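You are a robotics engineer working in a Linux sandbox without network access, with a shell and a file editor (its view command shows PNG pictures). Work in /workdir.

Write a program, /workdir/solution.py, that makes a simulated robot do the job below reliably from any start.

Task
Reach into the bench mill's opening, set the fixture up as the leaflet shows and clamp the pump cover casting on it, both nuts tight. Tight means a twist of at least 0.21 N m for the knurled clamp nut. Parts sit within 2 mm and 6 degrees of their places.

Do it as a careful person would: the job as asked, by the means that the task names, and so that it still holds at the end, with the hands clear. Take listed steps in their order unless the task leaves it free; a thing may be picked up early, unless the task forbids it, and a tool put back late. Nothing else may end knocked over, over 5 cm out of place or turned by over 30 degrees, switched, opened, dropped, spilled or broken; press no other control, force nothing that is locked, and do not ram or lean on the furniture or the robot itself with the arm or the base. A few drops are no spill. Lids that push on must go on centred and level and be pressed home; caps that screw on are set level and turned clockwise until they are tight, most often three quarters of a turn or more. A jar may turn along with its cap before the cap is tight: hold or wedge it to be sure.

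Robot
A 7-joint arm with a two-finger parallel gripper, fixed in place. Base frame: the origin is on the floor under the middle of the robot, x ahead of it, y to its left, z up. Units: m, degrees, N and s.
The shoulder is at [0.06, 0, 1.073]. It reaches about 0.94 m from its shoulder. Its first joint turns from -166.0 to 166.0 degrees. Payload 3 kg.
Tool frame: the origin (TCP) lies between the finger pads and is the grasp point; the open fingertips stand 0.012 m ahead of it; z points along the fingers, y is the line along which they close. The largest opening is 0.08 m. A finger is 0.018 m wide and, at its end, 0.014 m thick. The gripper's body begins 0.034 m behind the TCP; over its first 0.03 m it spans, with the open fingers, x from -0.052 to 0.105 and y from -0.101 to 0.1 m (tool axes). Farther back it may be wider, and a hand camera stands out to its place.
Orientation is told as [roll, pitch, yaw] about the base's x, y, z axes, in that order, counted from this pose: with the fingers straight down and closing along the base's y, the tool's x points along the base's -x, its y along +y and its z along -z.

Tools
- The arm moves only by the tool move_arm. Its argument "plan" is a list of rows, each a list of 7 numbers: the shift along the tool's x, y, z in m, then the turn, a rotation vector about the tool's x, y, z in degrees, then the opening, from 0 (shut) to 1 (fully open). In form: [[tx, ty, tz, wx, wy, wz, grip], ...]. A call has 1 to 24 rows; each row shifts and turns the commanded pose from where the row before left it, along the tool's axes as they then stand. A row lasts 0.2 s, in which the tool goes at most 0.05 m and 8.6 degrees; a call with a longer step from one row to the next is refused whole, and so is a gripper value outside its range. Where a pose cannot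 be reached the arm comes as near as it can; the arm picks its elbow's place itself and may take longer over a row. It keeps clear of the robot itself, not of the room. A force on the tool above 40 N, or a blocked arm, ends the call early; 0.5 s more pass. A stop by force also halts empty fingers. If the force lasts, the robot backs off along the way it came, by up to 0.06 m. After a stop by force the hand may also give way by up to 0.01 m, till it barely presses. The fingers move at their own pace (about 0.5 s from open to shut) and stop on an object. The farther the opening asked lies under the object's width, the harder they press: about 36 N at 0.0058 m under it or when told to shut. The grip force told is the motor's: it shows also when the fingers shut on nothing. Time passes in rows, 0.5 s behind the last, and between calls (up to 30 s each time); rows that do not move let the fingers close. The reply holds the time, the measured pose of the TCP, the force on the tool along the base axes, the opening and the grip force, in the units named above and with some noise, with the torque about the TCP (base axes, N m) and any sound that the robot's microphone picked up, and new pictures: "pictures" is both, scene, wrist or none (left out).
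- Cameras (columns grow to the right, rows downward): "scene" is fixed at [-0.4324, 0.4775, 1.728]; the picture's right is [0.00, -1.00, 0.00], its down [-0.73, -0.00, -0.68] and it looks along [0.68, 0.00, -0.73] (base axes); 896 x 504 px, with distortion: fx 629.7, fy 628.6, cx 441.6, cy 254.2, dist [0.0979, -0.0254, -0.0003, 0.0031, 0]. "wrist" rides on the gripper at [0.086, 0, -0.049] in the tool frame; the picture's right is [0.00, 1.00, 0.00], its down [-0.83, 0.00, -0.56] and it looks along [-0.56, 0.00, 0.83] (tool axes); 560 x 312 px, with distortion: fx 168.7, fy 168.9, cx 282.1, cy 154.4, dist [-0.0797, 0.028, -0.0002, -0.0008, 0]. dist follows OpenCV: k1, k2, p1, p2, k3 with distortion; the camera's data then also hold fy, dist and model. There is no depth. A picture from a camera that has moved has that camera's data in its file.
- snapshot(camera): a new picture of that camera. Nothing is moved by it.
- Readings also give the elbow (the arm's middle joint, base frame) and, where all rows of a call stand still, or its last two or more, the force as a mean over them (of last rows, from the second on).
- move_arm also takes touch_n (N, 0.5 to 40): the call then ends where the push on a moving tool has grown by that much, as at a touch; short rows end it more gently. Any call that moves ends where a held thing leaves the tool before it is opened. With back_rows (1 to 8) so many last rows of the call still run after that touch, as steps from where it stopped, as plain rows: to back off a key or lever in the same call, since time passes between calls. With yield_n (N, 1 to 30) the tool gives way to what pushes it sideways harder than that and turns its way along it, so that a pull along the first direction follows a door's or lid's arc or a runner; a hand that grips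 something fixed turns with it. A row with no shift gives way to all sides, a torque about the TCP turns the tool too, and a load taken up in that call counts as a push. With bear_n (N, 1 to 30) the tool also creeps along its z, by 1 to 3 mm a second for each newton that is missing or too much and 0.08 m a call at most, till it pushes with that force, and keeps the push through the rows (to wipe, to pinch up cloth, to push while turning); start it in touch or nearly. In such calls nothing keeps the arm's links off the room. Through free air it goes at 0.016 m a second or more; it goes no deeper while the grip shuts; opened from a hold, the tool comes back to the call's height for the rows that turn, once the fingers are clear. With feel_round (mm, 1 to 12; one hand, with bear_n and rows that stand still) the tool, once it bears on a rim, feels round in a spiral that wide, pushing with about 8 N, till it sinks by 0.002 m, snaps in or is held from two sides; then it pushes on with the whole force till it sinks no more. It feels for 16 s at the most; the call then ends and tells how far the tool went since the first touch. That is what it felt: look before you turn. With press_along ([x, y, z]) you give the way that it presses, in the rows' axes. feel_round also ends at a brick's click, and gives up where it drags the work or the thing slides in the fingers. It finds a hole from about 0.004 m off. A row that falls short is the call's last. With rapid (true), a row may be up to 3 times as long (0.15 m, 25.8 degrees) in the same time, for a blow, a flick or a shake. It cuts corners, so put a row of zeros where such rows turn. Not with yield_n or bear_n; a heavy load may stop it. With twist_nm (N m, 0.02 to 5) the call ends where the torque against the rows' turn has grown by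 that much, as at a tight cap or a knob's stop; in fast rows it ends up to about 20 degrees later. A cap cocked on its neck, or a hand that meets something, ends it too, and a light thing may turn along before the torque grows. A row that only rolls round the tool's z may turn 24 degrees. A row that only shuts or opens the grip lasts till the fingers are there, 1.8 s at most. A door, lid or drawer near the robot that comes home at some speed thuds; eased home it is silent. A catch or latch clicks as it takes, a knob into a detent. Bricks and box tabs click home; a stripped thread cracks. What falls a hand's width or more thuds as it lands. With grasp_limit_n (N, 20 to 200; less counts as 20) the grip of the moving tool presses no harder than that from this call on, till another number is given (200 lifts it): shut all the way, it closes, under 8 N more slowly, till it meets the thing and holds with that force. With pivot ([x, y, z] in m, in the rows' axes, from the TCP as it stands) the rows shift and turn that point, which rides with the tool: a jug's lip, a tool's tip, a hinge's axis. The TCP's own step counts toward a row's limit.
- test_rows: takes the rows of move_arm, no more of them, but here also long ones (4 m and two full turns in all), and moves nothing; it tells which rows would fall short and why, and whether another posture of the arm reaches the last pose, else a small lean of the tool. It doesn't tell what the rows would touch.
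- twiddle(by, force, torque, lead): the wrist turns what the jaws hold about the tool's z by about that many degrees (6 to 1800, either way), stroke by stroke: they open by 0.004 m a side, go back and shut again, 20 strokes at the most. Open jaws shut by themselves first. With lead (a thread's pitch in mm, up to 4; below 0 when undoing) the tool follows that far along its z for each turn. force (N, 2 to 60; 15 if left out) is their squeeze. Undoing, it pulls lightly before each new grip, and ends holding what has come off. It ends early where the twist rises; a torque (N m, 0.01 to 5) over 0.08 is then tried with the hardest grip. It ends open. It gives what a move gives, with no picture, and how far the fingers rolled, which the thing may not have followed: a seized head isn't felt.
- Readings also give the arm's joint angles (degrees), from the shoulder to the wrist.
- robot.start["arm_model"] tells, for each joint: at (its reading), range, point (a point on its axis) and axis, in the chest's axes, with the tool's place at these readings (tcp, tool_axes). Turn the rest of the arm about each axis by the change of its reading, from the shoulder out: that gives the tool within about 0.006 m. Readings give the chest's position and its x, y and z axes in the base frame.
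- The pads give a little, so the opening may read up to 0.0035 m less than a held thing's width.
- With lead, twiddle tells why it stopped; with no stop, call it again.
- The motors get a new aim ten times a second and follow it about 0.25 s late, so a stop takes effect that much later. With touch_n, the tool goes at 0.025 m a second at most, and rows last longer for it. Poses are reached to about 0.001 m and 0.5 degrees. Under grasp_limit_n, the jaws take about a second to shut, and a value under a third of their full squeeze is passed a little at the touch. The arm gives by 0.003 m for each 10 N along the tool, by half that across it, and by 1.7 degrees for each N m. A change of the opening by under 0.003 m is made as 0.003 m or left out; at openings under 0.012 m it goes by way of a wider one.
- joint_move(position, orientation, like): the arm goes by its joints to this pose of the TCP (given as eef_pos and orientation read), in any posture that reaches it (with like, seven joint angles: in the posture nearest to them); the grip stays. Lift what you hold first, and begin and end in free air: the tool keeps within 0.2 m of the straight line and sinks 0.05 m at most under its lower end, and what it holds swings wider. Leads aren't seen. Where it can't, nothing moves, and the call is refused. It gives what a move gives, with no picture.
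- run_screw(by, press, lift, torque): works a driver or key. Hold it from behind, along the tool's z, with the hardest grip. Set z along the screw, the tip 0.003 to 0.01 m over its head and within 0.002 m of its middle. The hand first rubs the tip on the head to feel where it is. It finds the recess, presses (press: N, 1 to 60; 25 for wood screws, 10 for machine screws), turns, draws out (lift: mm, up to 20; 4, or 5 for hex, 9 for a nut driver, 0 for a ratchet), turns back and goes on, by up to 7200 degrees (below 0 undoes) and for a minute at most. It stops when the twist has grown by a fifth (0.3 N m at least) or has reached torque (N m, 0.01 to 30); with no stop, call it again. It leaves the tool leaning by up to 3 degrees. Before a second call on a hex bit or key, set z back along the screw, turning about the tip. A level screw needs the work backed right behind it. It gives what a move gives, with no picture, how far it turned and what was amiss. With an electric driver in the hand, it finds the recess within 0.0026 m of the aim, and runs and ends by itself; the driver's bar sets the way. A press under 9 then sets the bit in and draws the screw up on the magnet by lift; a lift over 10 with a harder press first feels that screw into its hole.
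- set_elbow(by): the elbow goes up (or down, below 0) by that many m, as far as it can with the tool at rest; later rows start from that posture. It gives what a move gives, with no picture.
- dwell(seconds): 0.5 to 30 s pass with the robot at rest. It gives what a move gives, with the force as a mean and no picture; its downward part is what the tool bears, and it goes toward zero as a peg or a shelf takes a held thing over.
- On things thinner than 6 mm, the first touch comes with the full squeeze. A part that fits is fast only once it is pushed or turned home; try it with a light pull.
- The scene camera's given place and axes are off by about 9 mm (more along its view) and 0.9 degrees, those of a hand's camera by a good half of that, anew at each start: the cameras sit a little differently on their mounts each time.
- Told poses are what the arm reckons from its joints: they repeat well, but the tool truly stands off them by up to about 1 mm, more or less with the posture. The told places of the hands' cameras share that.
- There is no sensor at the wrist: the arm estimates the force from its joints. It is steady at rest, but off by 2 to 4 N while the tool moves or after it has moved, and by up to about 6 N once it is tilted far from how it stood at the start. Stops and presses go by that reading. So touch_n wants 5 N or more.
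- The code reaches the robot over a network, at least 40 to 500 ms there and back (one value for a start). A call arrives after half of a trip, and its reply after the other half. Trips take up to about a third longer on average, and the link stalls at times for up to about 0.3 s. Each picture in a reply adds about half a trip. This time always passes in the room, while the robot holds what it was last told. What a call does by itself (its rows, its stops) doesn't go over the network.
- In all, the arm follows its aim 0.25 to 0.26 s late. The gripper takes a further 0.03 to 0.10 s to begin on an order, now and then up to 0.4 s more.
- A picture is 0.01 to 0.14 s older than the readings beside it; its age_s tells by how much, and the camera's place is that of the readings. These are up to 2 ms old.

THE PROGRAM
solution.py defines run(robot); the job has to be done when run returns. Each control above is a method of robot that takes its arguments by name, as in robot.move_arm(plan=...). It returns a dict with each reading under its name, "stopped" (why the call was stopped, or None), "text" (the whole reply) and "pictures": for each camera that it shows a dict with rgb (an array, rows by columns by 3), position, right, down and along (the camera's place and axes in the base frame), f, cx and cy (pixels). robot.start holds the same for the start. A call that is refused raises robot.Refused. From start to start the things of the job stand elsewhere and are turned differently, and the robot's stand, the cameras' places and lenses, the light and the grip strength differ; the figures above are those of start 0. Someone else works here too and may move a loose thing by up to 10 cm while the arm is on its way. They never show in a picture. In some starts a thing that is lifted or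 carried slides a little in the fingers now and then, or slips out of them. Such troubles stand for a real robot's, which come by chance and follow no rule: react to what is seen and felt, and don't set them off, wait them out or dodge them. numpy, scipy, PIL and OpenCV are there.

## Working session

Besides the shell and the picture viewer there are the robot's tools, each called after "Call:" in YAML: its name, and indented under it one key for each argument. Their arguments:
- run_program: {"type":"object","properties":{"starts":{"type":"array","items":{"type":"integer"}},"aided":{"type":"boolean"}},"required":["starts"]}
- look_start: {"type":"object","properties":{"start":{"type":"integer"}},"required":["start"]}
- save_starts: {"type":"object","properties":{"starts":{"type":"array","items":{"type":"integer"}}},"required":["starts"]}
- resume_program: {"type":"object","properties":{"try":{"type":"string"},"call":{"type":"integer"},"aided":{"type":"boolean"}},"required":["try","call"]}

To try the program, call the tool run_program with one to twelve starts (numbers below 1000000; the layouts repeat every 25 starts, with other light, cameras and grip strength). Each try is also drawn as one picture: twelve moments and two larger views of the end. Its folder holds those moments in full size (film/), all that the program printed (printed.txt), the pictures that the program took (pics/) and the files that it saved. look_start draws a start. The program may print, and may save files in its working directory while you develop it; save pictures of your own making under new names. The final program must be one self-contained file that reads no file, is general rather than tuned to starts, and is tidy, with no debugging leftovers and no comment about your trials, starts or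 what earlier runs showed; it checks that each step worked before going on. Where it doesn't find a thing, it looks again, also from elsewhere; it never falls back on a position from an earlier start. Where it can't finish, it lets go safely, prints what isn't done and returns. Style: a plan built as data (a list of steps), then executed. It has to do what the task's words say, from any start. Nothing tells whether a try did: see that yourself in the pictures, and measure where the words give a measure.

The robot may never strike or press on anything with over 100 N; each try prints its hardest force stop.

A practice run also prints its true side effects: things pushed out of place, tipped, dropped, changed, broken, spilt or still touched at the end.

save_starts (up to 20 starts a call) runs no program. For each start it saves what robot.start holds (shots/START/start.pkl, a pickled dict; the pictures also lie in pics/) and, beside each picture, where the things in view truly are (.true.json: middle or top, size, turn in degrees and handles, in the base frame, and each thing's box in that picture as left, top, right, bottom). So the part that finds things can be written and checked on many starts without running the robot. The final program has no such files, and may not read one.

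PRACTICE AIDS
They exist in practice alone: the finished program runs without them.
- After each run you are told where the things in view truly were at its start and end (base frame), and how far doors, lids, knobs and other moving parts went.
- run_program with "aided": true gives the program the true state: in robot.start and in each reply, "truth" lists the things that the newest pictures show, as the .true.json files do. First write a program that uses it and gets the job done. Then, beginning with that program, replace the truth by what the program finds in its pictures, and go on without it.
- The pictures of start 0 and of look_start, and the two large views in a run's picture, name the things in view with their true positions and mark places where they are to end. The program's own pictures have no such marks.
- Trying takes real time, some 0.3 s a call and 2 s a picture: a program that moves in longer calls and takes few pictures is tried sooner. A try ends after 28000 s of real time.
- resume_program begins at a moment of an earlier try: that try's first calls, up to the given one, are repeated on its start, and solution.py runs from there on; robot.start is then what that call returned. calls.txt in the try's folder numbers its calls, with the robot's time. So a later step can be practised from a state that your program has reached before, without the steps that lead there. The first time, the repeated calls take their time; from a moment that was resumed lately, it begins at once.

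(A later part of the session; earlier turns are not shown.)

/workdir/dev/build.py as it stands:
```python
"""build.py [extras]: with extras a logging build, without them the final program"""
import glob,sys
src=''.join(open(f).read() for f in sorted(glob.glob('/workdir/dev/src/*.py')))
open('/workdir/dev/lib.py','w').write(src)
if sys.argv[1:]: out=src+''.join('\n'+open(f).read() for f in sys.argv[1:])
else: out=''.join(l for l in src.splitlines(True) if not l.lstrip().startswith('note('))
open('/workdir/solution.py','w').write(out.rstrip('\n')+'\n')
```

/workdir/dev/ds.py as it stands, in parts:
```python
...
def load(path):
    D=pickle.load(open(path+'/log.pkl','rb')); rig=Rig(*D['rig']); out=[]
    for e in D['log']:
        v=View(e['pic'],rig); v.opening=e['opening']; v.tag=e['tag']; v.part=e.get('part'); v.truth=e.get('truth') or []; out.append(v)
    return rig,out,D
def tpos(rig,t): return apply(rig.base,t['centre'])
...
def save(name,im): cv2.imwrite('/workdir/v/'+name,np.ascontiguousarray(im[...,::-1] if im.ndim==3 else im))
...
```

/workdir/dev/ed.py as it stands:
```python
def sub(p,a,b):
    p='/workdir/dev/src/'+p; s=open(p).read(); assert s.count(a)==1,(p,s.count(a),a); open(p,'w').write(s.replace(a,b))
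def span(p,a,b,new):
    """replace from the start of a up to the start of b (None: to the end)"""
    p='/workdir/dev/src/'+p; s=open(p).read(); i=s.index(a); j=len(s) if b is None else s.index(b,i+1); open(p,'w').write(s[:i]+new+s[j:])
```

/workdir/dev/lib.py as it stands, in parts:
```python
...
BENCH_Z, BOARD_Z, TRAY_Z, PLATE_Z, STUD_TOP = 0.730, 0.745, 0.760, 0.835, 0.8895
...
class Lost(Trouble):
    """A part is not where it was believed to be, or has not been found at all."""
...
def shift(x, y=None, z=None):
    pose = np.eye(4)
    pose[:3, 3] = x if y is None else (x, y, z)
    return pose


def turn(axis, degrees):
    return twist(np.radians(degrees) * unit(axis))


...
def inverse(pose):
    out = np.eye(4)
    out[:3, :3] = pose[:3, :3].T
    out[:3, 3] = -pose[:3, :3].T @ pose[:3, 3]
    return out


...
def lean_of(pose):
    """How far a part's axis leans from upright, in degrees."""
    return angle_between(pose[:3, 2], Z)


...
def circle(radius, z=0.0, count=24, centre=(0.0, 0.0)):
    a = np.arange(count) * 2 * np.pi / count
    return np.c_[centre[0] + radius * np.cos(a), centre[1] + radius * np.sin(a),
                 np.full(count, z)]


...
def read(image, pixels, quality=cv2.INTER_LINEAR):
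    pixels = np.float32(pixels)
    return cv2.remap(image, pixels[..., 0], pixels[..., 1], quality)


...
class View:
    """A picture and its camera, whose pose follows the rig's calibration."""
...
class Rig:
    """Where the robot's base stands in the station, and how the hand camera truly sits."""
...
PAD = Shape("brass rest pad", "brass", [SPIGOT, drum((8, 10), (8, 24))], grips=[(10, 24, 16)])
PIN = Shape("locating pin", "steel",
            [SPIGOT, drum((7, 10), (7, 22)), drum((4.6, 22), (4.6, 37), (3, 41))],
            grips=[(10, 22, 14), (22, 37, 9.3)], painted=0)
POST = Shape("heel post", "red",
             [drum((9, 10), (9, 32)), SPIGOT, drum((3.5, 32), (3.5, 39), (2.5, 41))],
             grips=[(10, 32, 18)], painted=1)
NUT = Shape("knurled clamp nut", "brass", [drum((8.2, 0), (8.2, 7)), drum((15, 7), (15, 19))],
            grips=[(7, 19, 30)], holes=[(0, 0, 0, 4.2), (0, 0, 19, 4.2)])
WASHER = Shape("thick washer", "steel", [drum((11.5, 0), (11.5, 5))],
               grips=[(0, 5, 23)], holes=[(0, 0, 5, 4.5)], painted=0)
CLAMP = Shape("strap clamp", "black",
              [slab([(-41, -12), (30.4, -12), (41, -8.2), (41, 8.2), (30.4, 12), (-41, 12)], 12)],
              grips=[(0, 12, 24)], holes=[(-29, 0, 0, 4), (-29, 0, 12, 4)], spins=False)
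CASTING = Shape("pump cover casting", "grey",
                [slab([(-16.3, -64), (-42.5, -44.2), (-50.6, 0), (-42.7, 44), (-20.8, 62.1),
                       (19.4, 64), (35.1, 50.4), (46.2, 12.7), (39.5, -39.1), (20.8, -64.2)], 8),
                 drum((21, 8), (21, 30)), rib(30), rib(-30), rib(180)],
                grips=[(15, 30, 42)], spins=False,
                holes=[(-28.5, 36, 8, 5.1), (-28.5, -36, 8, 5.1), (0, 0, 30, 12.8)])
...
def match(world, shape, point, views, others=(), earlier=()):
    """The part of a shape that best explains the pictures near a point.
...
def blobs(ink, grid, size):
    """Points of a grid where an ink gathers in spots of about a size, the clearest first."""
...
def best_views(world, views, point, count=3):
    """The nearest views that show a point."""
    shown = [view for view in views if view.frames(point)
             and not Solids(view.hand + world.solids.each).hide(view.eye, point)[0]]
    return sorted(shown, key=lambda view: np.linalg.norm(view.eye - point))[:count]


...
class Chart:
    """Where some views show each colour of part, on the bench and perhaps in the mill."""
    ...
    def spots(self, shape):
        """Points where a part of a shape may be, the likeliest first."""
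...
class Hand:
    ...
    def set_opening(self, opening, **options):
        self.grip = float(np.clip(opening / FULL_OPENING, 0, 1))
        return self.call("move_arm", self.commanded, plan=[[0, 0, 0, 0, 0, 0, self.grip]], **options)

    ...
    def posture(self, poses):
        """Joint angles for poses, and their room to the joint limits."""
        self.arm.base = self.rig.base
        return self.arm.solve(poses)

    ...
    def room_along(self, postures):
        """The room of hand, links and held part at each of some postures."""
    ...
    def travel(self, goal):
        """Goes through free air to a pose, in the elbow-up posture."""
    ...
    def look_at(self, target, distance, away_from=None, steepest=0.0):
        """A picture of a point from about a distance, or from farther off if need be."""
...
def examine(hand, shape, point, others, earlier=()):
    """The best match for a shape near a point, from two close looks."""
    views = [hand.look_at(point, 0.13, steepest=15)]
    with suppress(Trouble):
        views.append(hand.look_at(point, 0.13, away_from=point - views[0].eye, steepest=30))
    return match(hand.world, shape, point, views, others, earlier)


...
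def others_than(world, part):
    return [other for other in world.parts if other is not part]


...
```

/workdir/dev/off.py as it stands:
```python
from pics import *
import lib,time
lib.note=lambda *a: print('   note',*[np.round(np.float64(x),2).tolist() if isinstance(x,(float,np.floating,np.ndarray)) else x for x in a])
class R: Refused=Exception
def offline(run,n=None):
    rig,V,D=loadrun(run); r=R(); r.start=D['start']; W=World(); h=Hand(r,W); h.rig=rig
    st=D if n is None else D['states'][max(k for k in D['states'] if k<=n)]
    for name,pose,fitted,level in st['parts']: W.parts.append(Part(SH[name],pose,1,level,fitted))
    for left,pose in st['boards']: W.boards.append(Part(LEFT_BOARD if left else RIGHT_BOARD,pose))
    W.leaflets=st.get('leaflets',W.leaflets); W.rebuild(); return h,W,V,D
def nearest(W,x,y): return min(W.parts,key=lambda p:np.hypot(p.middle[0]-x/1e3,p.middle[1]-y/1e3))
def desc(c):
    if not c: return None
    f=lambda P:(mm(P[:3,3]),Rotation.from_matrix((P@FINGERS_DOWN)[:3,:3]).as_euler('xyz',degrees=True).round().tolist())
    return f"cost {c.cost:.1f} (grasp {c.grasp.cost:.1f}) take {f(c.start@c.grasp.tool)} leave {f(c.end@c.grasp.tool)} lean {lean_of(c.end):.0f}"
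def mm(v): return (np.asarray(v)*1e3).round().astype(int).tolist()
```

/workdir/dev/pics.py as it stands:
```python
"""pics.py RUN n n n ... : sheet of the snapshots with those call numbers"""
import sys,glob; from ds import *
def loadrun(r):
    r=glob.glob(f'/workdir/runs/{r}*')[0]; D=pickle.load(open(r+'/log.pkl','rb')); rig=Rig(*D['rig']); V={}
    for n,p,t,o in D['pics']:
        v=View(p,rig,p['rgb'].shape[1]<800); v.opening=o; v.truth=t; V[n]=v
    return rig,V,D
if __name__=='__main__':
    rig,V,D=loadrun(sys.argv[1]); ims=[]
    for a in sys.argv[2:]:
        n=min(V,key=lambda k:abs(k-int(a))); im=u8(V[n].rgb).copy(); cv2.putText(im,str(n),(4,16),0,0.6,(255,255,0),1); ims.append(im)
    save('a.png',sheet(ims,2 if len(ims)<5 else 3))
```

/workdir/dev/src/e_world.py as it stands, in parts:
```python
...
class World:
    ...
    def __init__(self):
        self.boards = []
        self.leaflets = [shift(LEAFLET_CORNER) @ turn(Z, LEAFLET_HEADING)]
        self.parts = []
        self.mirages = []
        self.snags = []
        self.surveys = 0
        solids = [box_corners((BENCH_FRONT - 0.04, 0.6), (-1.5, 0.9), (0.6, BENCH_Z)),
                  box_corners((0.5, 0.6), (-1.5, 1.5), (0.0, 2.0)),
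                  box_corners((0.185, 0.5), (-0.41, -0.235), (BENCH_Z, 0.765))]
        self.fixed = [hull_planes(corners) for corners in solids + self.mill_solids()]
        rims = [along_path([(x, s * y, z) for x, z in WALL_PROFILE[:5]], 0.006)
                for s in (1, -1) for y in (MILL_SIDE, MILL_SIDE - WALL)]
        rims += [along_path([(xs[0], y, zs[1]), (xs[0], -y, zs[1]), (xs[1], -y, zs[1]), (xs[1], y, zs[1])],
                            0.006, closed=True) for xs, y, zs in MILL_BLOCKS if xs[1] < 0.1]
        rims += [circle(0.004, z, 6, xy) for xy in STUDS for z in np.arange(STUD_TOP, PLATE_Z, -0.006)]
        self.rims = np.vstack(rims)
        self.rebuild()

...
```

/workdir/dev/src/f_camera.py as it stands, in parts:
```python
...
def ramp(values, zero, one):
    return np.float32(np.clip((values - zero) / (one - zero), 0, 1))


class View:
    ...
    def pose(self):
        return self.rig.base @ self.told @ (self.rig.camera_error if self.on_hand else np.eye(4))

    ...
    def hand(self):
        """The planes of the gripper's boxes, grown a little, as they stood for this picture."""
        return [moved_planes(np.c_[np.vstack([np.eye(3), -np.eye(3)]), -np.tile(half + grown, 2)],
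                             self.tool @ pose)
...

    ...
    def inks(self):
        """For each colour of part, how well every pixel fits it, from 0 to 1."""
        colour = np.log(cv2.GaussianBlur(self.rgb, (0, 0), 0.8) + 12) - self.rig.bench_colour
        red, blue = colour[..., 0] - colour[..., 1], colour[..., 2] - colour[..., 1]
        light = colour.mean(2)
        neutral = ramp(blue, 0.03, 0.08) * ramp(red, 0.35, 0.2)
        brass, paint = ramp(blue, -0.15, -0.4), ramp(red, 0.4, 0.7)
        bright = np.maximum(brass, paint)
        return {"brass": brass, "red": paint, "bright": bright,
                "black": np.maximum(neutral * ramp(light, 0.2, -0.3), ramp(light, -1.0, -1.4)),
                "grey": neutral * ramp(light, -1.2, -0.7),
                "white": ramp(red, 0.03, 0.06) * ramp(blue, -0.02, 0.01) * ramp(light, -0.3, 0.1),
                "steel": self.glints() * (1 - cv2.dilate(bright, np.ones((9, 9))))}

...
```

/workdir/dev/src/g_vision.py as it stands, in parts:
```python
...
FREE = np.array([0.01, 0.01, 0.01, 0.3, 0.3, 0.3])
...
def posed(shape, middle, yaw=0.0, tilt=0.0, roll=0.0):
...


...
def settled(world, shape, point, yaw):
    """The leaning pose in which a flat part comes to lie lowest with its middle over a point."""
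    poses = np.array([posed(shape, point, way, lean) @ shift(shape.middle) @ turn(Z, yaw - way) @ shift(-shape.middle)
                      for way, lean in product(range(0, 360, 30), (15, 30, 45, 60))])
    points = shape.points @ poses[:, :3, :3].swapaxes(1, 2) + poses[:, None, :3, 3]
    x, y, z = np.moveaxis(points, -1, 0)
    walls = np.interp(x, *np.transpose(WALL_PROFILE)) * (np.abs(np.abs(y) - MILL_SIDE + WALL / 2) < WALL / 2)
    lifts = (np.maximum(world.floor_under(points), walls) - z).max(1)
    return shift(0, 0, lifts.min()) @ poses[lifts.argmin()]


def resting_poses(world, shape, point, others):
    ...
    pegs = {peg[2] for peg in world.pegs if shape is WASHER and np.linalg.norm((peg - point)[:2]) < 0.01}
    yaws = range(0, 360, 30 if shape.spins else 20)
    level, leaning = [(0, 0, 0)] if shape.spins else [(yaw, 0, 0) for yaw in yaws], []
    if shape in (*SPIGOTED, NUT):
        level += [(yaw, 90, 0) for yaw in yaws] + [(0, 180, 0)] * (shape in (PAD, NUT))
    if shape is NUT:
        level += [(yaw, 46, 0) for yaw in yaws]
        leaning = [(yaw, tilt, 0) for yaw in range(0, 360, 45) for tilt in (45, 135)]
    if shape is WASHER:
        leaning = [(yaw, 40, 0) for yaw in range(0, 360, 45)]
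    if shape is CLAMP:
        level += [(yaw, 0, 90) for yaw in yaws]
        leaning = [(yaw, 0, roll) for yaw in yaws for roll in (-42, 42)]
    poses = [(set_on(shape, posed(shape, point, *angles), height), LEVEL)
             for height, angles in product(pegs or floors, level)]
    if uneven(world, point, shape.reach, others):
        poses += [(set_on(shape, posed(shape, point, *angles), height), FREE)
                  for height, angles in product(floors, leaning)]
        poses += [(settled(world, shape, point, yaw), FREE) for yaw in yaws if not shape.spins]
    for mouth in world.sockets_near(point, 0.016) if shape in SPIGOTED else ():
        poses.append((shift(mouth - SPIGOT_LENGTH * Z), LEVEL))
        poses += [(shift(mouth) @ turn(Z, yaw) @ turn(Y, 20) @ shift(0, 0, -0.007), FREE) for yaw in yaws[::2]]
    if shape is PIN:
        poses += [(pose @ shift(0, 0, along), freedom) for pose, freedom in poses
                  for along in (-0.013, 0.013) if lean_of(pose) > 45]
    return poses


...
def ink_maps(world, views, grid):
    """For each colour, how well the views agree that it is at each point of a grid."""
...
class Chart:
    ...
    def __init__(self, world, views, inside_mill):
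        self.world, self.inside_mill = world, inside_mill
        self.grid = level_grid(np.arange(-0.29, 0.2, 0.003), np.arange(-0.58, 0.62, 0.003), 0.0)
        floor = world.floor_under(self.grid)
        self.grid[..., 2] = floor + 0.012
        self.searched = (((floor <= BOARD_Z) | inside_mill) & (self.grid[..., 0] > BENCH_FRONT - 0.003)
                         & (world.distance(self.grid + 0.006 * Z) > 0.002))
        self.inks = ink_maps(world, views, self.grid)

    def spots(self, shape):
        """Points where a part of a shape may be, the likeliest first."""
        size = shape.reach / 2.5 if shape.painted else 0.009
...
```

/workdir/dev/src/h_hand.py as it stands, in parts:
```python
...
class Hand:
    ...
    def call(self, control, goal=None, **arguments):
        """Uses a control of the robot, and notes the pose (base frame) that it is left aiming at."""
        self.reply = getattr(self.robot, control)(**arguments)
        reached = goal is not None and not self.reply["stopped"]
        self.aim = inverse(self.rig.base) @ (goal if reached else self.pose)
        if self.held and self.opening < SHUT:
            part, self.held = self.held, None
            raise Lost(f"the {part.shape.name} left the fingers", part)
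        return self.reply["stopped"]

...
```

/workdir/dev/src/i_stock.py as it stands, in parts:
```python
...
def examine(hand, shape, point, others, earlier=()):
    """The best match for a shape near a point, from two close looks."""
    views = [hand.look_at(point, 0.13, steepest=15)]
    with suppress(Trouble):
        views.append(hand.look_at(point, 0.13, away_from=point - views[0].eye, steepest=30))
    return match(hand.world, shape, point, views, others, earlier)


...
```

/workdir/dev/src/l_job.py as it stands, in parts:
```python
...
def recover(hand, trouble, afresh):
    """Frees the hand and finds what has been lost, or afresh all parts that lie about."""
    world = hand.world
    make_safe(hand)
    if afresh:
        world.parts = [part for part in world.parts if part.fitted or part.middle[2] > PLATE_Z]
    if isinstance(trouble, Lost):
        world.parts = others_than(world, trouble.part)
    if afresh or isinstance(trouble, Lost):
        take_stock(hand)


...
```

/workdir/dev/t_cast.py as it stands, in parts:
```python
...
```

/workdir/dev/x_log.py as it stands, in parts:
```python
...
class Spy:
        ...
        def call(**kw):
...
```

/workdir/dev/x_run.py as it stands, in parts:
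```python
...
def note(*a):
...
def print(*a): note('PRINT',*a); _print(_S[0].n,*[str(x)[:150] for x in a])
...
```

View /workdir/v/a.png

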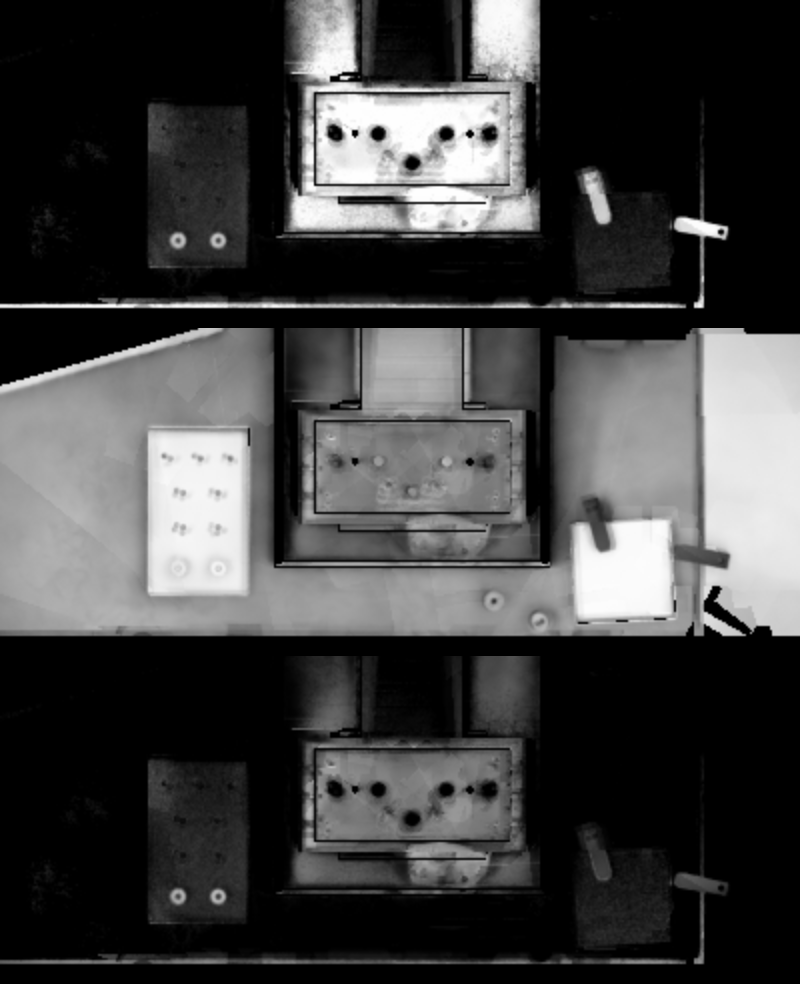

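```bash
cd /workdir/dev; python - <<'EOF'
import glob,re
for f in sorted(glob.glob('/workdir/runs/0[23]*/calls.log')):
    L=open(f).read().split('\n'); prev=None
    for i,l in enumerate(L):
        if 'held thing left' in l:
            p=re.search(r'p=\[(.*?)\]',l)[1]; nm=next((re.sub(r'.*: the (.*) left the fingers.*',r'\1',m) for m in L[i:i+4] if 'left the fingers' in m),'?')
            print(f.split('/')[-2][:3],f.split('/')[-2][9:],l.split()[1][:5],[round(float(x)) for x in p.split(',')],nm.split()[-1],end=' | ')
EOF
cat x_res.py
```

```text
020 104 move_ [-228, 375, 786] pad | 020 104 joint [-218, 271, 849] pad | 020 104 move_ [-228, 182, 778] pad | 020 104 move_ [-76, 318, 791] pad | 020 105 joint [-213, 147, 860] pad | 021 104 move_ [-219, 273, 786] pad | 021 104 move_ [-120, 454, 792] post | 022 118 joint [26, -340, 859] casting | 022 119 joint [-82, 314, 842] pad | 022 119 joint [-197, 190, 883] pad | 022 119 move_ [-215, -214, 775] clamp | 022 119 joint [-104, 128, 892] washer | 022 123 move_ [94, -304, 785] casting | 029 147 joint [-205, 135, 785] pin | 029 147 move_ [-182, -117, 814] nut | 031 149 joint [-154, 222, 882] pad | 031 149 joint [-5, -121, 899] post | 031 151 joint [-148, 235, 842] washer | 031 153 move_ [-171, 367, 795] washer | 031 153 joint [-224, -113, 798] nut | 031 155 joint [-6, 464, 793] post | 031 157 move_ [41, -331, 790] casting | 031 157 move_ [-162, 351, 795] washer | 031 159 joint [-53, 214, 871] washer | 033 167 joint [-105, 107, 903] post | 033 167 move_ [-239, -215, 777] clamp | 033 171 joint [-79, -35, 939] casting | 033 172 move_ [-46, 0, 862] pad | def run(robot):
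    import glob
    D=pickle.load(open(glob.glob(f'/workdir/runs/{RES[0]}*')[0]+'/log.pkl','rb'))
    S=Spy(robot); _S.append(S); S.states={}; S.start=D['start']; W=World(); h=Hand(S,W); W.surveys=1
    h.rig=Rig(*D['rig']); h.reply=robot.start; h.aim=inverse(h.rig.base)@h.pose; h.grip=h.opening/0.08
    st=D['states'][max(k for k in D['states'] if k<=RES[1])]; SH={s.name:s for s in KIT}
    for name,pose,fitted,level in st['parts']: W.parts.append(Part(SH[name],pose,1,level,fitted))
    for left,pose in st['boards']: W.boards.append(Part(LEFT_BOARD if left else RIGHT_BOARD,pose))
    W.leaflets=st.get('leaflets',W.leaflets); W.rebuild()
    try:
        k=sum(p.fitted for p in W.parts)
        for step in PLAN[k:k+RES[2]]: carry_out(h,step)
    except GiveUp as e: print('gave up',e)
    finally: S.start=D['start']; S.dump(holds=S.__dict__.get("holds"),states=S.states,**state(W))
```

```bash
cd /workdir/dev; python - <<'EOF'
from ed import *
sub('f_camera.py','''"bright": bright,
''','''"bright": bright, "light": ramp(light, -1.2, 0.6),
''')
sub('g_vision.py','''        self.inks = ink_maps(world, views, self.grid)
''','''        self.inks = ink_maps(world, views, self.grid)
        self.inks["grey"] *= self.inks["light"]
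        self.inks["black"] *= 1 - self.inks["light"]
''')
sub('g_vision.py','''        poses += [(settled(world, shape, point, yaw), FREE) for yaw in yaws if not shape.spins]
''','''        nearby = () if shape.spins else [point, *(point + circle(shape.reach / 3, 0, 4))]
        poses += [(settled(world, shape, place, yaw), FREE) for place, yaw in product(nearby, yaws)]
''')
sub('g_vision.py','''    poses = np.array([posed(shape, point, way, lean) @ shift(shape.middle) @ turn(Z, yaw - way) @ shift(-shape.middle)
''','''    poses = np.array([posed(shape, point, way, lean) @ turn(Z, yaw - way)
''')
sub('i_stock.py','''    views = [hand.look_at(point, 0.13, steepest=15)]
    with suppress(Trouble):
        views.append(hand.look_at(point, 0.13, away_from''','''    distance = 0.13 if earlier else max(0.13, 0.1 + 1.3 * shape.reach)
    views = [hand.look_at(point, distance, steepest=15)]
    with suppress(Trouble):
        views.append(hand.look_at(point, distance, away_from''')
EOF
python build.py x_log.py x_run.py; python t_cast.py
cat > x_drop.py <<'EOF'
"""practice only: lets parts fall on the way to the fixture, to exercise the recovery"""
_bring=bring_over; _dropped=set(); _rng=None
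def bring_over(hand,end,height):
    global _rng
    if _rng is None: _rng=np.random.default_rng(int(abs(hand.rig.base[0,3])*1e7)%100000)
    key=(hand.held.shape.name,round(end[0,3],2),round(end[1,3],2))
    if key not in _dropped:
        _dropped.add(key)
        if _rng.random()<DROP[hand.held.shape.name]:
            goal=shift(0,0,height)@end@inverse(hand.in_hand); side=np.sign(hand.pose[1,3])
            for _ in range(20):
                at=goal.copy(); at[:3,3]+=(_rng.uniform(-0.13,0.0),side*_rng.uniform(0,0.19)-goal[1,3],_rng.uniform(0.01,0.05))
                j,lim=hand.posture([at])
                if lim[0]>3 and hand.room_along(j)[0]>0.012:
                    hand.travel(at); note('DROP',hand.held.shape.name,at[:3,3]*1e3)
                    part,hand.held=hand.held,None; hand.set_opening(hand.opening+0.01); hand.call('dwell',hand.commanded,seconds=1.5); hand.set_opening(0.0)
                    raise Lost(f'dropped the {part.shape.name}',part)
    return _bring(hand,end,height)
DROP={PAD.name:0.12,PIN.name:0.15,POST.name:0.15,CASTING.name:0.8,CLAMP.name:0.3,WASHER.name:0.25,NUT.name:0.25}
EOF
```

```text
[316, 318, 320, 322, 324, 326, 328, 330, 334, 337, 339, 341, 343, 345, 347, 349, 351, 353, 355, 360, 362, 367, 369, 371, 373, 375, 377, 379, 381, 383, 385, 387, 389, 391, 393, 395, 397, 399, 401, 403, 405, 410, 413, 415, 419, 421, 423, 425, 427, 432, 436, 438, 440, 442, 444, 446, 448, 450, 452, 454, 456, 458, 460, 462, 464, 466, 471, 473, 475, 477, 481, 483, 486, 489, 494, 498, 503]
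13 [[-101, -22, 797], [-44, 125, 847], [58, -142, 847], [-80, -151, 827], [-122, 152, 772], [49, 119, 847], [-128, 68, 772], [142, -163, 772]]
   [-101, -22, 797] (0.14, [27, 27, 56], 0, 164, -173) 5.6s
22 [[37, 107, 847], [-41, -73, 847], [-50, 119, 847], [-107, -25, 772], [-116, -85, 772], [19, -10, 847], [34, -82, 847], [-116, 149, 772]]
   [-107, -25, 772] (0.44, [1, 2, 1], 47, -180, -10) 7.5s
   [-116, -85, 772] (0.51, [0, 2, 2], 48, 180, -10) 3.8s
```

```bash
cd /workdir/dev; python - <<'EOF'
from ed import *
sub('e_world.py','''        self.surveys = 0
''','''        self.surveys = 0
        self.last_loss = np.full(3, np.inf)
''')
sub('h_hand.py','''            part, self.held = self.held, None
            raise Lost(''','''            part, self.held = self.held, None
            part.pose = self.pose @ self.in_hand
            raise Lost(''')
sub('l_job.py','''    if isinstance(trouble, Lost):
        world.parts = others_than(world, trouble.part)
''','''    if isinstance(trouble, Lost) and trouble.part:
        world.parts, world.last_loss = others_than(world, trouble.part), trouble.part.middle
''')
sub('g_vision.py','''        if shape is WASHER:
            points = [peg + 0.003 * Z''','''        strays = [np.clip(np.linalg.norm((point - self.world.last_loss)[:2]), 0.05, 0.25) for point in points]
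        points = [points[k] for k in np.argsort((np.arange(len(points)) + 2) * strays)]
        if shape is WASHER:
            points = [peg + 0.003 * Z''')
EOF
sed -i 's/part,hand.held=hand.held,None; hand.set_opening/part,hand.held=hand.held,None; part.pose=shift(_rng.uniform(-.02,.02),_rng.uniform(-.03,.03),0)@hand.pose@hand.in_hand; hand.set_opening/' x_drop.py
grep -n "_rng.uniform" x_drop.py | cut -c1-120; python build.py x_log.py x_run.py x_drop.py
```

```text
12:                at=goal.copy(); at[:3,3]+=(_rng.uniform(-0.13,0.0),side*_rng.uniform(0,0.19)-goal[1,3],_rng.uniform(0
16:                    part,hand.held=hand.held,None; part.pose=shift(_rng.uniform(-.02,.02),_rng.uniform(-.03,.03),0)@h
```

Call:
run_program:
  starts: [175,176,177,178,180,181]
  aided: true

```text
start 175: the program ran to its end; ended at 2298 s after 1022 calls; force stops 0; side effects: none; picture: runs/034_start175/film.png
truly, at the start (base frame, m): brass rest pad middle [0.107, 0.66, 0.742], turned -11.0 degrees; brass rest pad middle [0.051, 0.618, 0.742], turned 167.0 degrees; brass rest pad middle [0.224, 0.355, 0.742], turned -21.0 degrees; locating pin middle [0.158, 0.402, 0.75], turned 79.0 degrees; heel post middle [0.159, 0.695, 0.75], turned -97.0 degrees; strap clamp middle [0.552, 0.058, 0.751], turned 130.0 degrees; thick washer middle [0.122, 0.532, 0.755], turned 45.0 degrees; locating pin middle [0.27, 0.352, 0.75], turned 142.0 degrees; heel post middle [0.247, 0.317, 0.75], turned -55.0 degrees; strap clamp middle [0.605, 0.143, 0.751], turned 159.0 degrees; thick washer middle [0.165, 0.49, 0.755], turned 45.0 degrees; pump cover casting middle [0.753, 0.193, 0.745], turned -135.0 degrees; knurled clamp nut middle [0.609, -0.054, 0.739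], turned 100.0 degrees; knurled clamp nut middle [0.474, 0.121, 0.739], turned 160.0 degrees
truly, at the end (base frame, m): heel post middle [0.567, 0.318, 0.845], turned -9.0 degrees; strap clamp middle [0.423, 0.462, 0.863], turned 135.0 degrees; heel post middle [0.403, 0.482, 0.845], turned -178.0 degrees; strap clamp middle [0.547, 0.338, 0.863], turned -45.0 degrees; pump cover casting middle [0.478, 0.394, 0.864], turned -45.0 degrees; knurled clamp nut middle [0.546, 0.339, 0.883], turned 51.0 degrees; knurled clamp nut middle [0.424, 0.461, 0.883], turned 96.0 degrees; parts board middle [0.62, 0.075, 0.737], turned -47.0 degrees; parts board middle [0.204, 0.571, 0.743], turned -45.0 degrees
204 stock: missing ['pump cover casting']
302 left locating pin: dropped the locating pin
500 right locating pin: the locating pin left the fingers
650 casting: dropped the pump cover casting
735 left strap clamp: dropped the strap clamp
1019 The fixture is set up and the casting is clamped.

start 176: the program ran to its end; ended at 4945 s after 2497 calls; force stops 0; side effects: none; picture: runs/034_start176/film.png
truly, at the start (base frame, m): brass rest pad middle [0.236, 0.263, 0.742], turned 149.0 degrees; brass rest pad middle [0.28, 0.274, 0.742], turned -58.0 degrees; brass rest pad middle [0.136, 0.589, 0.742], turned 113.0 degrees; locating pin middle [0.096, 0.609, 0.75], turned -54.0 degrees; heel post middle [0.193, 0.638, 0.75], turned -51.0 degrees; strap clamp middle [0.474, 0.059, 0.736], turned 144.0 degrees; thick washer middle [0.109, 0.441, 0.755], turned 45.0 degrees; locating pin middle [0.29, 0.235, 0.75], turned 122.0 degrees; heel post middle [0.411, 0.124, 0.75], turned 76.0 degrees; strap clamp middle [0.581, -0.073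, 0.742], turned 131.0 degrees; thick washer middle [0.152, 0.399, 0.755], turned 45.0 degrees; pump cover casting middle [0.741, 0.14, 0.745], turned 177.0 degrees; knurled clamp nut middle [0.675, -0.064, 0.742], turned -153.0 degrees; knurled clamp nut middle [0.627, 0.055, 0.754], turned 11.0 degrees
truly, at the end (base frame, m): locating pin middle [0.486, 0.279, 0.846], turned 24.0 degrees; heel post middle [0.403, 0.411, 0.845], turned 33.0 degrees; strap clamp middle [0.405, 0.236, 0.766], turned 144.0 degrees; thick washer middle [0.109, 0.441, 0.755], turned 45.0 degrees; locating pin middle [0.435, 0.33, 0.846], turned 158.0 degrees; heel post middle [0.567, 0.248, 0.845], turned -166.0 degrees; strap clamp middle [0.424, 0.392, 0.863], turned 135.0 degrees; thick washer middle [0.152, 0.399, 0.755], turned 45.0 degrees; pump cover casting middle [0.479, 0.324, 0.864], turned -45.0 degrees; knurled clamp nut middle [0.675, -0.064, 0.742], turned -153.0 degrees; knurled clamp nut middle [0.627, 0.056, 0.754], turned 11.0 degrees; parts board middle [0.19, 0.48, 0.743], turned -45.0 degrees; parts board middle [0.625, 0.011, 0.737], turned -47.0 degrees
213 stock: missing ['pump cover casting']
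419 casting: no loose pump cover casting has been found
604 stock: missing ['pump cover casting']
604 casting: no loose pump cover casting has been found
793 stock: missing ['pump cover casting']
793 casting: no loose pump cover casting has been found
972 left strap clamp: dropped the strap clamp
1176 stock: missing ['strap clamp']
1219 right strap clamp: no loose strap clamp has been found
1440 right strap clamp: the strap clamp is no longer where it was
1675 right strap clamp: the strap clamp is no longer where it was
1910 stock: missing ['strap clamp']
1910 right strap clamp: no loose strap clamp has been found
2123 stock: missing ['strap clamp']
2123 right strap clamp: no loose strap clamp has been found
2341 stock: missing ['strap clamp']
2341 right strap clamp: no loose strap clamp has been found
2494 right strap clamp: the strap clamp is no longer where it was
2494 Stopped: the strap clamp is no longer where it was. Not done: right strap clamp, left washer, right washer, left nut on its stud, right nut on its stu

start 177: the program ran to its end; ended at 2791 s after 1409 calls; force stops 0; side effects: fx casting on the floor; picture: runs/034_start177/film.png
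truly, at the start (base frame, m): brass rest pad middle [0.094, 0.808, 0.742], turned 58.0 degrees; brass rest pad middle [0.173, 0.394, 0.742], turned 171.0 degrees; brass rest pad middle [0.203, 0.571, 0.742], turned 21.0 degrees; locating pin middle [0.031, 0.454, 0.75], turned -62.0 degrees; heel post middle [-0.042, 0.632, 0.739], turned 44.0 degrees; strap clamp middle [0.474, 0.007, 0.742], turned -166.0 degrees; thick washer middle [0.016, 0.568, 0.755], turned 45.0 degrees; locating pin middle [0.091, 0.417, 0.75], turned 61.0 degrees; heel post middle [0.041, 0.802, 0.75], turned -174.0 degrees; strap clamp middle [0.249, 0.243, 0.736], turned 121.0 degrees; thick washer middle [0.059, 0.525, 0.755], turned 45.0 degrees; pump cover casting middle [0.648, 0.282, 0.745], turned 32.0 degrees; knurled clamp nut middle [0.553, 0.136, 0.754], turned 73.0 degrees; knurled clamp nut middle [0.49, 0.189, 0.754], turned -35.0 degrees
truly, at the end (base frame, m): brass rest pad middle [0.347, 0.404, 0.837], turned 166.0 degrees; brass rest pad middle [0.343, 0.471, 0.837], turned -136.0 degrees; brass rest pad middle [0.415, 0.4, 0.837], turned -25.0 degrees; locating pin middle [0.328, 0.435, 0.845], turned -31.0 degrees; heel post middle [0.461, 0.353, 0.845], turned 88.0 degrees; strap clamp middle [0.474, 0.007, 0.742], turned -166.0 degrees; thick washer middle [0.016, 0.568, 0.755], turned 45.0 degrees; locating pin middle [0.379, 0.385, 0.845], turned 128.0 degrees; heel post middle [0.297, 0.517, 0.845], turned 54.0 degrees; strap clamp middle [0.247, 0.243, 0.736], turned 119.0 degrees; thick washer middle [0.059, 0.525, 0.755], turned 45.0 degrees; pump cover casting middle [0.157, 0.344, 0.015], turned 97.0 degrees; knurled clamp nut middle [0.553, 0.136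, 0.754], turned 73.0 degrees; knurled clamp nut middle [0.49, 0.189, 0.754], turned -35.0 degrees; parts board middle [0.486, 0.123, 0.737], turned -54.0 degrees; parts board middle [0.098, 0.607, 0.743], turned -45.0 degrees
63 left rest pad: the brass rest pad does not lie as it did
69 left rest pad: the brass rest pad is no longer where it was
368 casting: dropped the pump cover casting
546 stock: missing ['pump cover casting']
546 casting: no loose pump cover casting has been found
713 stock: missing ['pump cover casting']
713 casting: no loose pump cover casting has been found
886 stock: missing ['pump cover casting']
886 casting: no loose pump cover casting has been found
1070 stock: missing ['pump cover casting']
1070 casting: no loose pump cover casting has been found
1233 stock: missing ['pump cover casting']
1233 casting: no loose pump cover casting has been found
1406 stock: missing ['pump cover casting']
1406 casting: no loose pump cover casting has been found
1406 Stopped: no loose pump cover casting has been found. Not done: casting, left strap clamp, right strap clamp, left washer, right washer, left nut on it

start 178: the program ran to its end; ended at 2339 s after 1220 calls; force stops 0; side effects: none; picture: runs/034_start178/film.png
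truly, at the start (base frame, m): brass rest pad middle [0.247, 0.234, 0.742], turned 53.0 degrees; brass rest pad middle [0.294, 0.236, 0.742], turned -119.0 degrees; brass rest pad middle [0.256, 0.32, 0.747], turned 92.0 degrees; locating pin middle [0.393, 0.521, 0.737], turned -49.0 degrees; heel post middle [0.19, 0.529, 0.75], turned 159.0 degrees; strap clamp middle [0.539, -0.075, 0.736], turned -61.0 degrees; thick washer middle [0.176, 0.397, 0.755], turned 41.0 degrees; locating pin middle [0.139, 0.481, 0.75], turned -28.0 degrees; heel post middle [0.377, 0.196, 0.75], turned -157.0 degrees; strap clamp middle [0.683, 0.014, 0.751], turned 133.0 degrees; thick washer middle [0.215, 0.352, 0.755], turned 41.0 degrees; pump cover casting middle [0.832, 0.098, 0.745], turned -20.0 degrees; knurled clamp nut middle [0.477, 0.021, 0.739], turned -164.0 degrees; knurled clamp nut middle [0.663, -0.197, 0.739], turned -22.0 degrees
truly, at the end (base frame, m): heel post middle [0.474, 0.341, 0.845], turned -121.0 degrees; strap clamp middle [0.617, 0.197, 0.863], turned -45.0 degrees; thick washer middle [0.495, 0.319, 0.871], turned 131.0 degrees; locating pin middle [0.505, 0.258, 0.846], turned 0.0 degrees; heel post middle [0.638, 0.177, 0.845], turned -80.0 degrees; strap clamp middle [0.495, 0.321, 0.863], turned 135.0 degrees; thick washer middle [0.617, 0.198, 0.871], turned 136.0 degrees; pump cover casting middle [0.549, 0.252, 0.864], turned -44.0 degrees; knurled clamp nut middle [0.617, 0.198, 0.883], turned -67.0 degrees; knurled clamp nut middle [0.495, 0.32, 0.883], turned -113.0 degrees; parts board middle [0.668, -0.072, 0.737], turned -45.0 degrees; parts board middle [0.259, 0.431, 0.743], turned -49.0 degrees
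219 left rest pad: dropped the brass rest pad
327 left rest pad: the brass rest pad left the fingers
378 left rest pad: the brass rest pad left the fingers
534 right rest pad: no free way for the arm
799 casting: the pump cover casting is no longer where it was
862 casting: dropped the pump cover casting
1049 left nut on its stud: dropped the knurled clamp nut
1217 The fixture is set up and the casting is clamped.

start 180: the program ran to its end; ended at 5259 s after 2738 calls; force stops 0; side effects: fx casting on the floor; picture: runs/034_start180/film.png
truly, at the start (base frame, m): brass rest pad middle [0.463, 0.187, 0.742], turned 84.0 degrees; brass rest pad middle [0.513, 0.441, 0.746], turned -134.0 degrees; brass rest pad middle [0.45, 0.388, 0.742], turned -28.0 degrees; locating pin middle [0.556, 0.512, 0.75], turned -180.0 degrees; heel post middle [0.471, 0.065, 0.75], turned 117.0 degrees; strap clamp middle [0.464, -0.271, 0.751], turned 21.0 degrees; thick washer middle [0.513, 0.39, 0.755], turned 0.0 degrees; locating pin middle [0.645, 0.261, 0.75], turned 127.0 degrees; heel post middle [0.668, 0.504, 0.75], turned -167.0 degrees; strap clamp middle [0.475, 0.001, 0.736], turned -11.0 degrees; thick washer middle [0.513, 0.33, 0.755], turned 0.0 degrees; pump cover casting middle [0.731, -0.282, 0.745], turned 141.0 degrees; knurled clamp nut middle [0.473, -0.123, 0.739], turned 31.0 degrees
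truly, at the end (base frame, m): brass rest pad middle [0.676, -0.011, 0.837], turned 158.0 degrees; brass rest pad middle [0.676, 0.091, 0.837], turned -63.0 degrees; brass rest pad middle [0.631, 0.04, 0.837], turned 139.0 degrees; locating pin middle [0.64, 0.076, 0.845], turned -150.0 degrees; heel post middle [0.676, 0.156, 0.845], turned -68.0 degrees; strap clamp middle [0.464, -0.271, 0.751], turned 21.0 degrees; thick washer middle [0.513, 0.39, 0.755], turned 0.0 degrees; locating pin middle [0.64, 0.004, 0.845], turned 104.0 degrees; heel post middle [0.676, -0.076, 0.845], turned -168.0 degrees; strap clamp middle [0.475, 0.003, 0.736], turned -12.0 degrees; thick washer middle [0.513, 0.33, 0.755], turned 0.0 degrees; pump cover casting middle [0.277, -0.087, 0.015], turned -93.0 degrees; knurled clamp nut middle [0.47, -0.131, 0.739], turned 12.0 degrees; parts board middle [0.53, -0.289, 0.737], turned -91.0 degrees; parts board middle [0.598, 0.36, 0.743], turned -90.0 degrees
243 stock: missing ['pump cover casting']
250 left rest pad: the brass rest pad is no longer where it was
454 left rest pad: dropped the brass rest pad
653 stock: missing ['brass rest pad']
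719 right rest pad: no free way for the arm
776 front rest pad: no loose brass rest pad has been found
910 front rest pad: the brass rest pad does not lie as it did
917 front rest pad: the brass rest pad is no longer where it was
1086 front rest pad: dropped the brass rest pad
1373 stock: missing ['pump cover casting']
1515 left heel post: dropped the heel post
1697 casting: dropped the pump cover casting
1870 stock: missing ['pump cover casting']
1870 casting: no loose pump cover casting has been found
2051 stock: missing ['pump cover casting']
2051 casting: no loose pump cover casting has been found
2218 stock: missing ['pump cover casting']
2218 casting: no loose pump cover casting has been found
2403 stock: missing ['pump cover casting']
2403 casting: no loose pump cover casting has been found
2574 stock: missing ['pump cover casting']
2574 casting: no loose pump cover casting has been found
2735 stock: missing ['pump cover casting']
2735 casting: no loose pump cover casting has been found
2735 Stopped: no loose pump cover casting has been found. Not done: casting, left strap clamp, right strap clamp, left washer, right washer, left nut on it

start 181: the program ran to its end; ended at 3803 s after 1891 calls; force stops 0; side effects: none; picture: runs/034_start181/film.png
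truly, at the start (base frame, m): brass rest pad middle [0.247, 0.369, 0.742], turned 55.0 degrees; brass rest pad middle [0.214, 0.602, 0.747], turned -50.0 degrees; brass rest pad middle [0.261, 0.294, 0.742], turned -160.0 degrees; locating pin middle [0.085, 0.593, 0.75], turned 155.0 degrees; heel post middle [0.095, 0.658, 0.75], turned -107.0 degrees; strap clamp middle [0.748, 0.047, 0.751], turned 172.0 degrees; thick washer middle [0.176, 0.49, 0.755], turned 46.0 degrees; locating pin middle [0.234, 0.719, 0.75], turned -98.0 degrees; heel post middle [0.144, 0.689, 0.75], turned 155.0 degrees; strap clamp middle [0.644, 0.113, 0.751], turned -71.0 degrees; thick washer middle [0.22, 0.448, 0.755], turned 46.0 degrees; pump cover casting middle [0.799, 0.202, 0.745], turned 22.0 degrees; knurled clamp nut middle [0.49, 0.104, 0.739], turned -56.0 degrees; knurled clamp nut middle [0.637, -0.084, 0.739], turned -64.0 degrees
truly, at the end (base frame, m): brass rest pad middle [0.484, 0.401, 0.837], turned -67.0 degrees; brass rest pad middle [0.489, 0.333, 0.837], turned -13.0 degrees; brass rest pad middle [0.557, 0.329, 0.837], turned 89.0 degrees; locating pin middle [0.469, 0.365, 0.845], turned -172.0 degrees; heel post middle [0.438, 0.447, 0.845], turned 9.0 degrees; strap clamp middle [0.748, 0.047, 0.751], turned 172.0 degrees; thick washer middle [0.176, 0.49, 0.755], turned 46.0 degrees; locating pin middle [0.52, 0.314, 0.845], turned -14.0 degrees; heel post middle [0.602, 0.283, 0.845], turned -78.0 degrees; strap clamp middle [0.646, 0.108, 0.751], turned -82.0 degrees; thick washer middle [0.22, 0.448, 0.755], turned 46.0 degrees; pump cover casting middle [0.684, 0.1, 0.76], turned 110.0 degrees; knurled clamp nut middle [0.49, 0.104, 0.739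], turned -56.0 degrees; knurled clamp nut middle [0.637, -0.084, 0.739], turned -64.0 degrees; parts board middle [0.257, 0.531, 0.743], turned -44.0 degrees; parts board middle [0.666, 0.044, 0.737], turned -48.0 degrees
217 stock: missing ['pump cover casting']
282 front rest pad: the brass rest pad does not lie as it did
310 front rest pad: the brass rest pad does not sit in its place
316 front rest pad: the brass rest pad is no longer where it was
528 stock: missing ['pump cover casting']
701 casting: no loose pump cover casting has been found
896 stock: missing ['pump cover casting']
896 casting: no loose pump cover casting has been found
1087 stock: missing ['pump cover casting']
1087 casting: no loose pump cover casting has been found
1226 casting: dropped the pump cover casting
1534 stock: missing ['pump cover casting']
1534 casting: no loose pump cover casting has been found
1705 stock: missing ['pump cover casting']
1705 casting: no loose pump cover casting has been found
1888 stock: missing ['pump cover casting']
1888 casting: no loose pump cover casting has been found
1888 Stopped: no loose pump cover casting has been found. Not done: casting, left strap clamp, right strap clamp, left washer, right washer, left nut on it
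```

```bash
cd /workdir/dev; cat > t_cast3.py <<'EOF'
from off import *
import sys
for run in [r.split('/')[-1] for a in sys.argv[1:] for r in sorted(glob.glob(f'/workdir/runs/{a}*'))]:
    rig,V,D=loadrun(run); ks=sorted(D['states']); h,W,V,D=offline(run,ks[0]); W.parts=[]
    ns=[n for n in sorted(V) if V[n].on_hand][5:17]; views=[V[n] for n in ns]
    T=[tpos(rig,t) for v in views for t in v.truth if t['name']==CASTING.name][0]
    sp=Chart(W,views,False).spots(CASTING)[:8]; d=[np.linalg.norm((p-T)[:2]) for p in sp]; k=int(np.argmin(d))
    r=match(W,CASTING,sp[k],best_views(W,views,sp[k]),[])
    print(run,'rank',k,'off',mm(sp[k]-T)[:2],'score %.2f'%r.score,mm(r.middle-T),round(lean_of(r.pose)),r.level,flush=True)
EOF
python t_cast3.py 034
```

```text
034_start175 rank 1 off [33, 7] score 0.14 [13, 2, 0] 0 Truebash: 12499 Killed                     python t_cast3.py 034
```

```bash
cd /workdir/dev; python - <<'EOF'
s=open('pics.py').read()
a=s.index('def loadrun'); b=s.index("if __name__")
s=s[:a]+'''class Lazy(dict):
    """views made on demand; only the last few are kept"""
    def __init__(s,raw,rig): super().__init__({n:None for n,*_ in raw}); s.raw={e[0]:e for e in raw}; s.rig=rig; s.cache={}
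    def __getitem__(s,n):
        if n not in s.cache:
            _,p,t,o=s.raw[n]; v=View(p,s.rig,p['rgb'].shape[1]<800); v.opening=o; v.truth=t; s.cache[n]=v
            if len(s.cache)>30: s.cache.pop(next(iter(s.cache)))
        return s.cache[n]
    def items(s): return ((n,s[n]) for n in s)
    def values(s): return (s[n] for n in s)
_last={}
def loadrun(r):
    r=glob.glob(f'/workdir/runs/{r}*')[0]
    if r not in _last:
        _last.clear(); D=pickle.load(open(r+'/log.pkl','rb')); rig=Rig(*D['rig']); _last[r]=rig,Lazy(D['pics'],rig),D
    return _last[r]
'''+s[b:]
open('pics.py','w').write(s)
from ed import *
sub('g_vision.py','''        self.inks["grey"] *= self.inks["light"]
        self.inks["black"] *= 1 - self.inks["light"]
''','''        for colour, shade in (("grey", self.inks["light"]), ("black", 1 - self.inks["light"])):
            self.inks[colour] *= np.where(floor > BOARD_Z, shade, 1)
''')
EOF
sed -i 's/; W.parts=\[\]$/; W.parts=[]/; s/rig,V,D=loadrun(run); ks/V=D=h=views=None; rig,V,D=loadrun(run); ks/' t_cast3.py; python build.py x_log.py x_run.py; timeout 560 python t_cast3.py 034 033
```

```text
034_start175 rank 0 off [24, -5] score 0.61 [-1, -2, 0] 0 True
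034_start176 rank 0 off [11, -19] score 0.59 [-2, -1, 0] 0 True
034_start177 rank 0 off [19, -10] score 0.62 [1, 3, 0] 0 True
034_start178 rank 0 off [13, -25] score 0.63 [1, 1, 0] 0 True
034_start180 rank 0 off [-27, 19] score 0.14 [-20, 27, 0] 0 True
034_start181 rank 1 off [19, -10] score 0.64 [-1, 1, 0] 0 True
033_start161 rank 0 off [23, -16] score 0.61 [-2, -1, 0] 0 True
033_start162 rank 0 off [28, -9] score 0.18 [12, 2, 0] 0 True
033_start163 rank 0 off [-24, 11] score 0.56 [-2, -1, 0] 0 True
033_start164 rank 0 off [-25, 6] score 0.58 [-2, -2, 0] 0 True
033_start165 rank 0 off [-27, -5] score 0.61 [0, -2, 0] 0 True
033_start166 rank 1 off [26, 0] score 0.61 [0, -2, 0] 0 True
033_start167 rank 0 off [-31, -16] score 0.33 [-1, -2, 0] 0 True
033_start168 rank 0 off [7, -25] score 0.72 [1, 2, 0] 0 True
033_start169 rank 0 off [-13, -21] score 0.66 [-1, 0, 0] 0 True
033_start170 rank 0 off [-29, -4] score 0.67 [1, 2, 0] 0 True
033_start171 rank 0 off [-21, 11] score 0.69 [0, 3, 0] 0 True
033_start172 rank 0 off [7, -27] score 0.69 [3, 0, 0] 0 True
```

```bash
cd /workdir/dev; cat > t_cast4.py <<'EOF'
from off import *
import sys
for run in [r.split('/')[-1] for a in sys.argv[1:] for r in sorted(glob.glob(f'/workdir/runs/{a}*'))]:
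    V=D=h=views=None; rig,V,D=loadrun(run); ks=sorted(D['states']); h,W,V,D=offline(run,ks[0]); W.parts=[]
    ns=[n for n in sorted(V) if V[n].on_hand][5:17]; views=[V[n] for n in ns]
    T=[tpos(rig,t) for v in views for t in v.truth if t['name']==CASTING.name][0]
    ch=Chart(W,views,False); out=[]
    for div in (2.5,2,1.6,1.3):
        sp=blobs(ch.inks['grey']*ch.searched,ch.grid,CASTING.reach/div); d=[np.linalg.norm((p-T)[:2]) for p in sp]; k=int(np.argmin(d)); out.append(f'{k}/{len(sp)}:{d[k]*1e3:.0f}')
    print(run,*out,flush=True)
    if run.endswith(('180','175')):
        save(f'c{run[-3:]}.png',cv2.resize(np.uint8(np.clip(ch.inks['grey']*ch.searched,0,1)*255)[::-1,::-1],None,fx=2,fy=2))
EOF
timeout 560 python t_cast4.py 034 033 031 | paste - - ; python -c "
import cv2,numpy as np
cv2.imwrite('/workdir/v/a.png',np.vstack([cv2.imread(f'/workdir/v/c{n}.png') for n in (175,180)]))"
```

```text
034_start175 0/12:24 0/9:6 0/8:2 0/5:2	034_start176 0/12:22 0/9:4 0/7:4 0/6:4
034_start177 0/11:22 0/10:8 0/7:6 0/4:4	034_start178 0/10:29 0/8:17 0/5:5 0/4:2
034_start180 0/10:33 0/7:19 0/5:7 0/5:7	034_start181 1/17:22 0/13:8 0/8:5 0/5:5
033_start161 0/14:28 0/10:13 0/5:1 0/4:1	033_start162 0/14:29 0/7:20 0/4:1 0/3:1
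033_start163 0/12:26 0/10:8 0/7:6 0/6:4	033_start164 0/17:26 0/12:5 0/8:5 0/6:5
033_start165 0/11:27 0/8:19 0/7:10 0/5:8	033_start166 1/12:26 0/8:10 0/6:4 0/4:1
033_start167 0/10:35 0/8:28 0/5:23 0/5:20	033_start168 0/14:26 0/9:8 0/7:5 0/5:5
033_start169 0/13:25 0/8:5 0/6:5 0/5:4	033_start170 0/15:29 0/11:14 0/7:6 0/6:5
033_start171 0/11:24 0/10:6 0/9:4 0/9:4	033_start172 0/13:27 0/8:9 0/8:2 0/6:2
031_start149 0/17:26 0/9:13 0/6:4 0/6:4	031_start150 0/13:24 0/7:3 0/6:1 0/5:1
031_start151 0/12:26 0/8:11 0/5:1 0/5:1	031_start152 0/14:24 0/11:12 0/7:6 0/7:6
031_start153 0/13:25 0/9:8 0/7:3 0/5:3	031_start154 0/12:28 0/9:16 0/8:11 0/4:8
031_start155 1/14:31 0/8:19 0/7:5 0/5:2	031_start156 1/13:21 0/9:4 0/8:4 0/7:4
031_start157 0/15:22 0/13:2 0/10:2 0/6:2	031_start158 0/11:27 0/8:10 0/6:3 0/5:3
031_start159 1/16:22 0/9:2 0/7:2 0/4:2	031_start160 0/12:28 0/8:14 0/7:7 0/5:7
```

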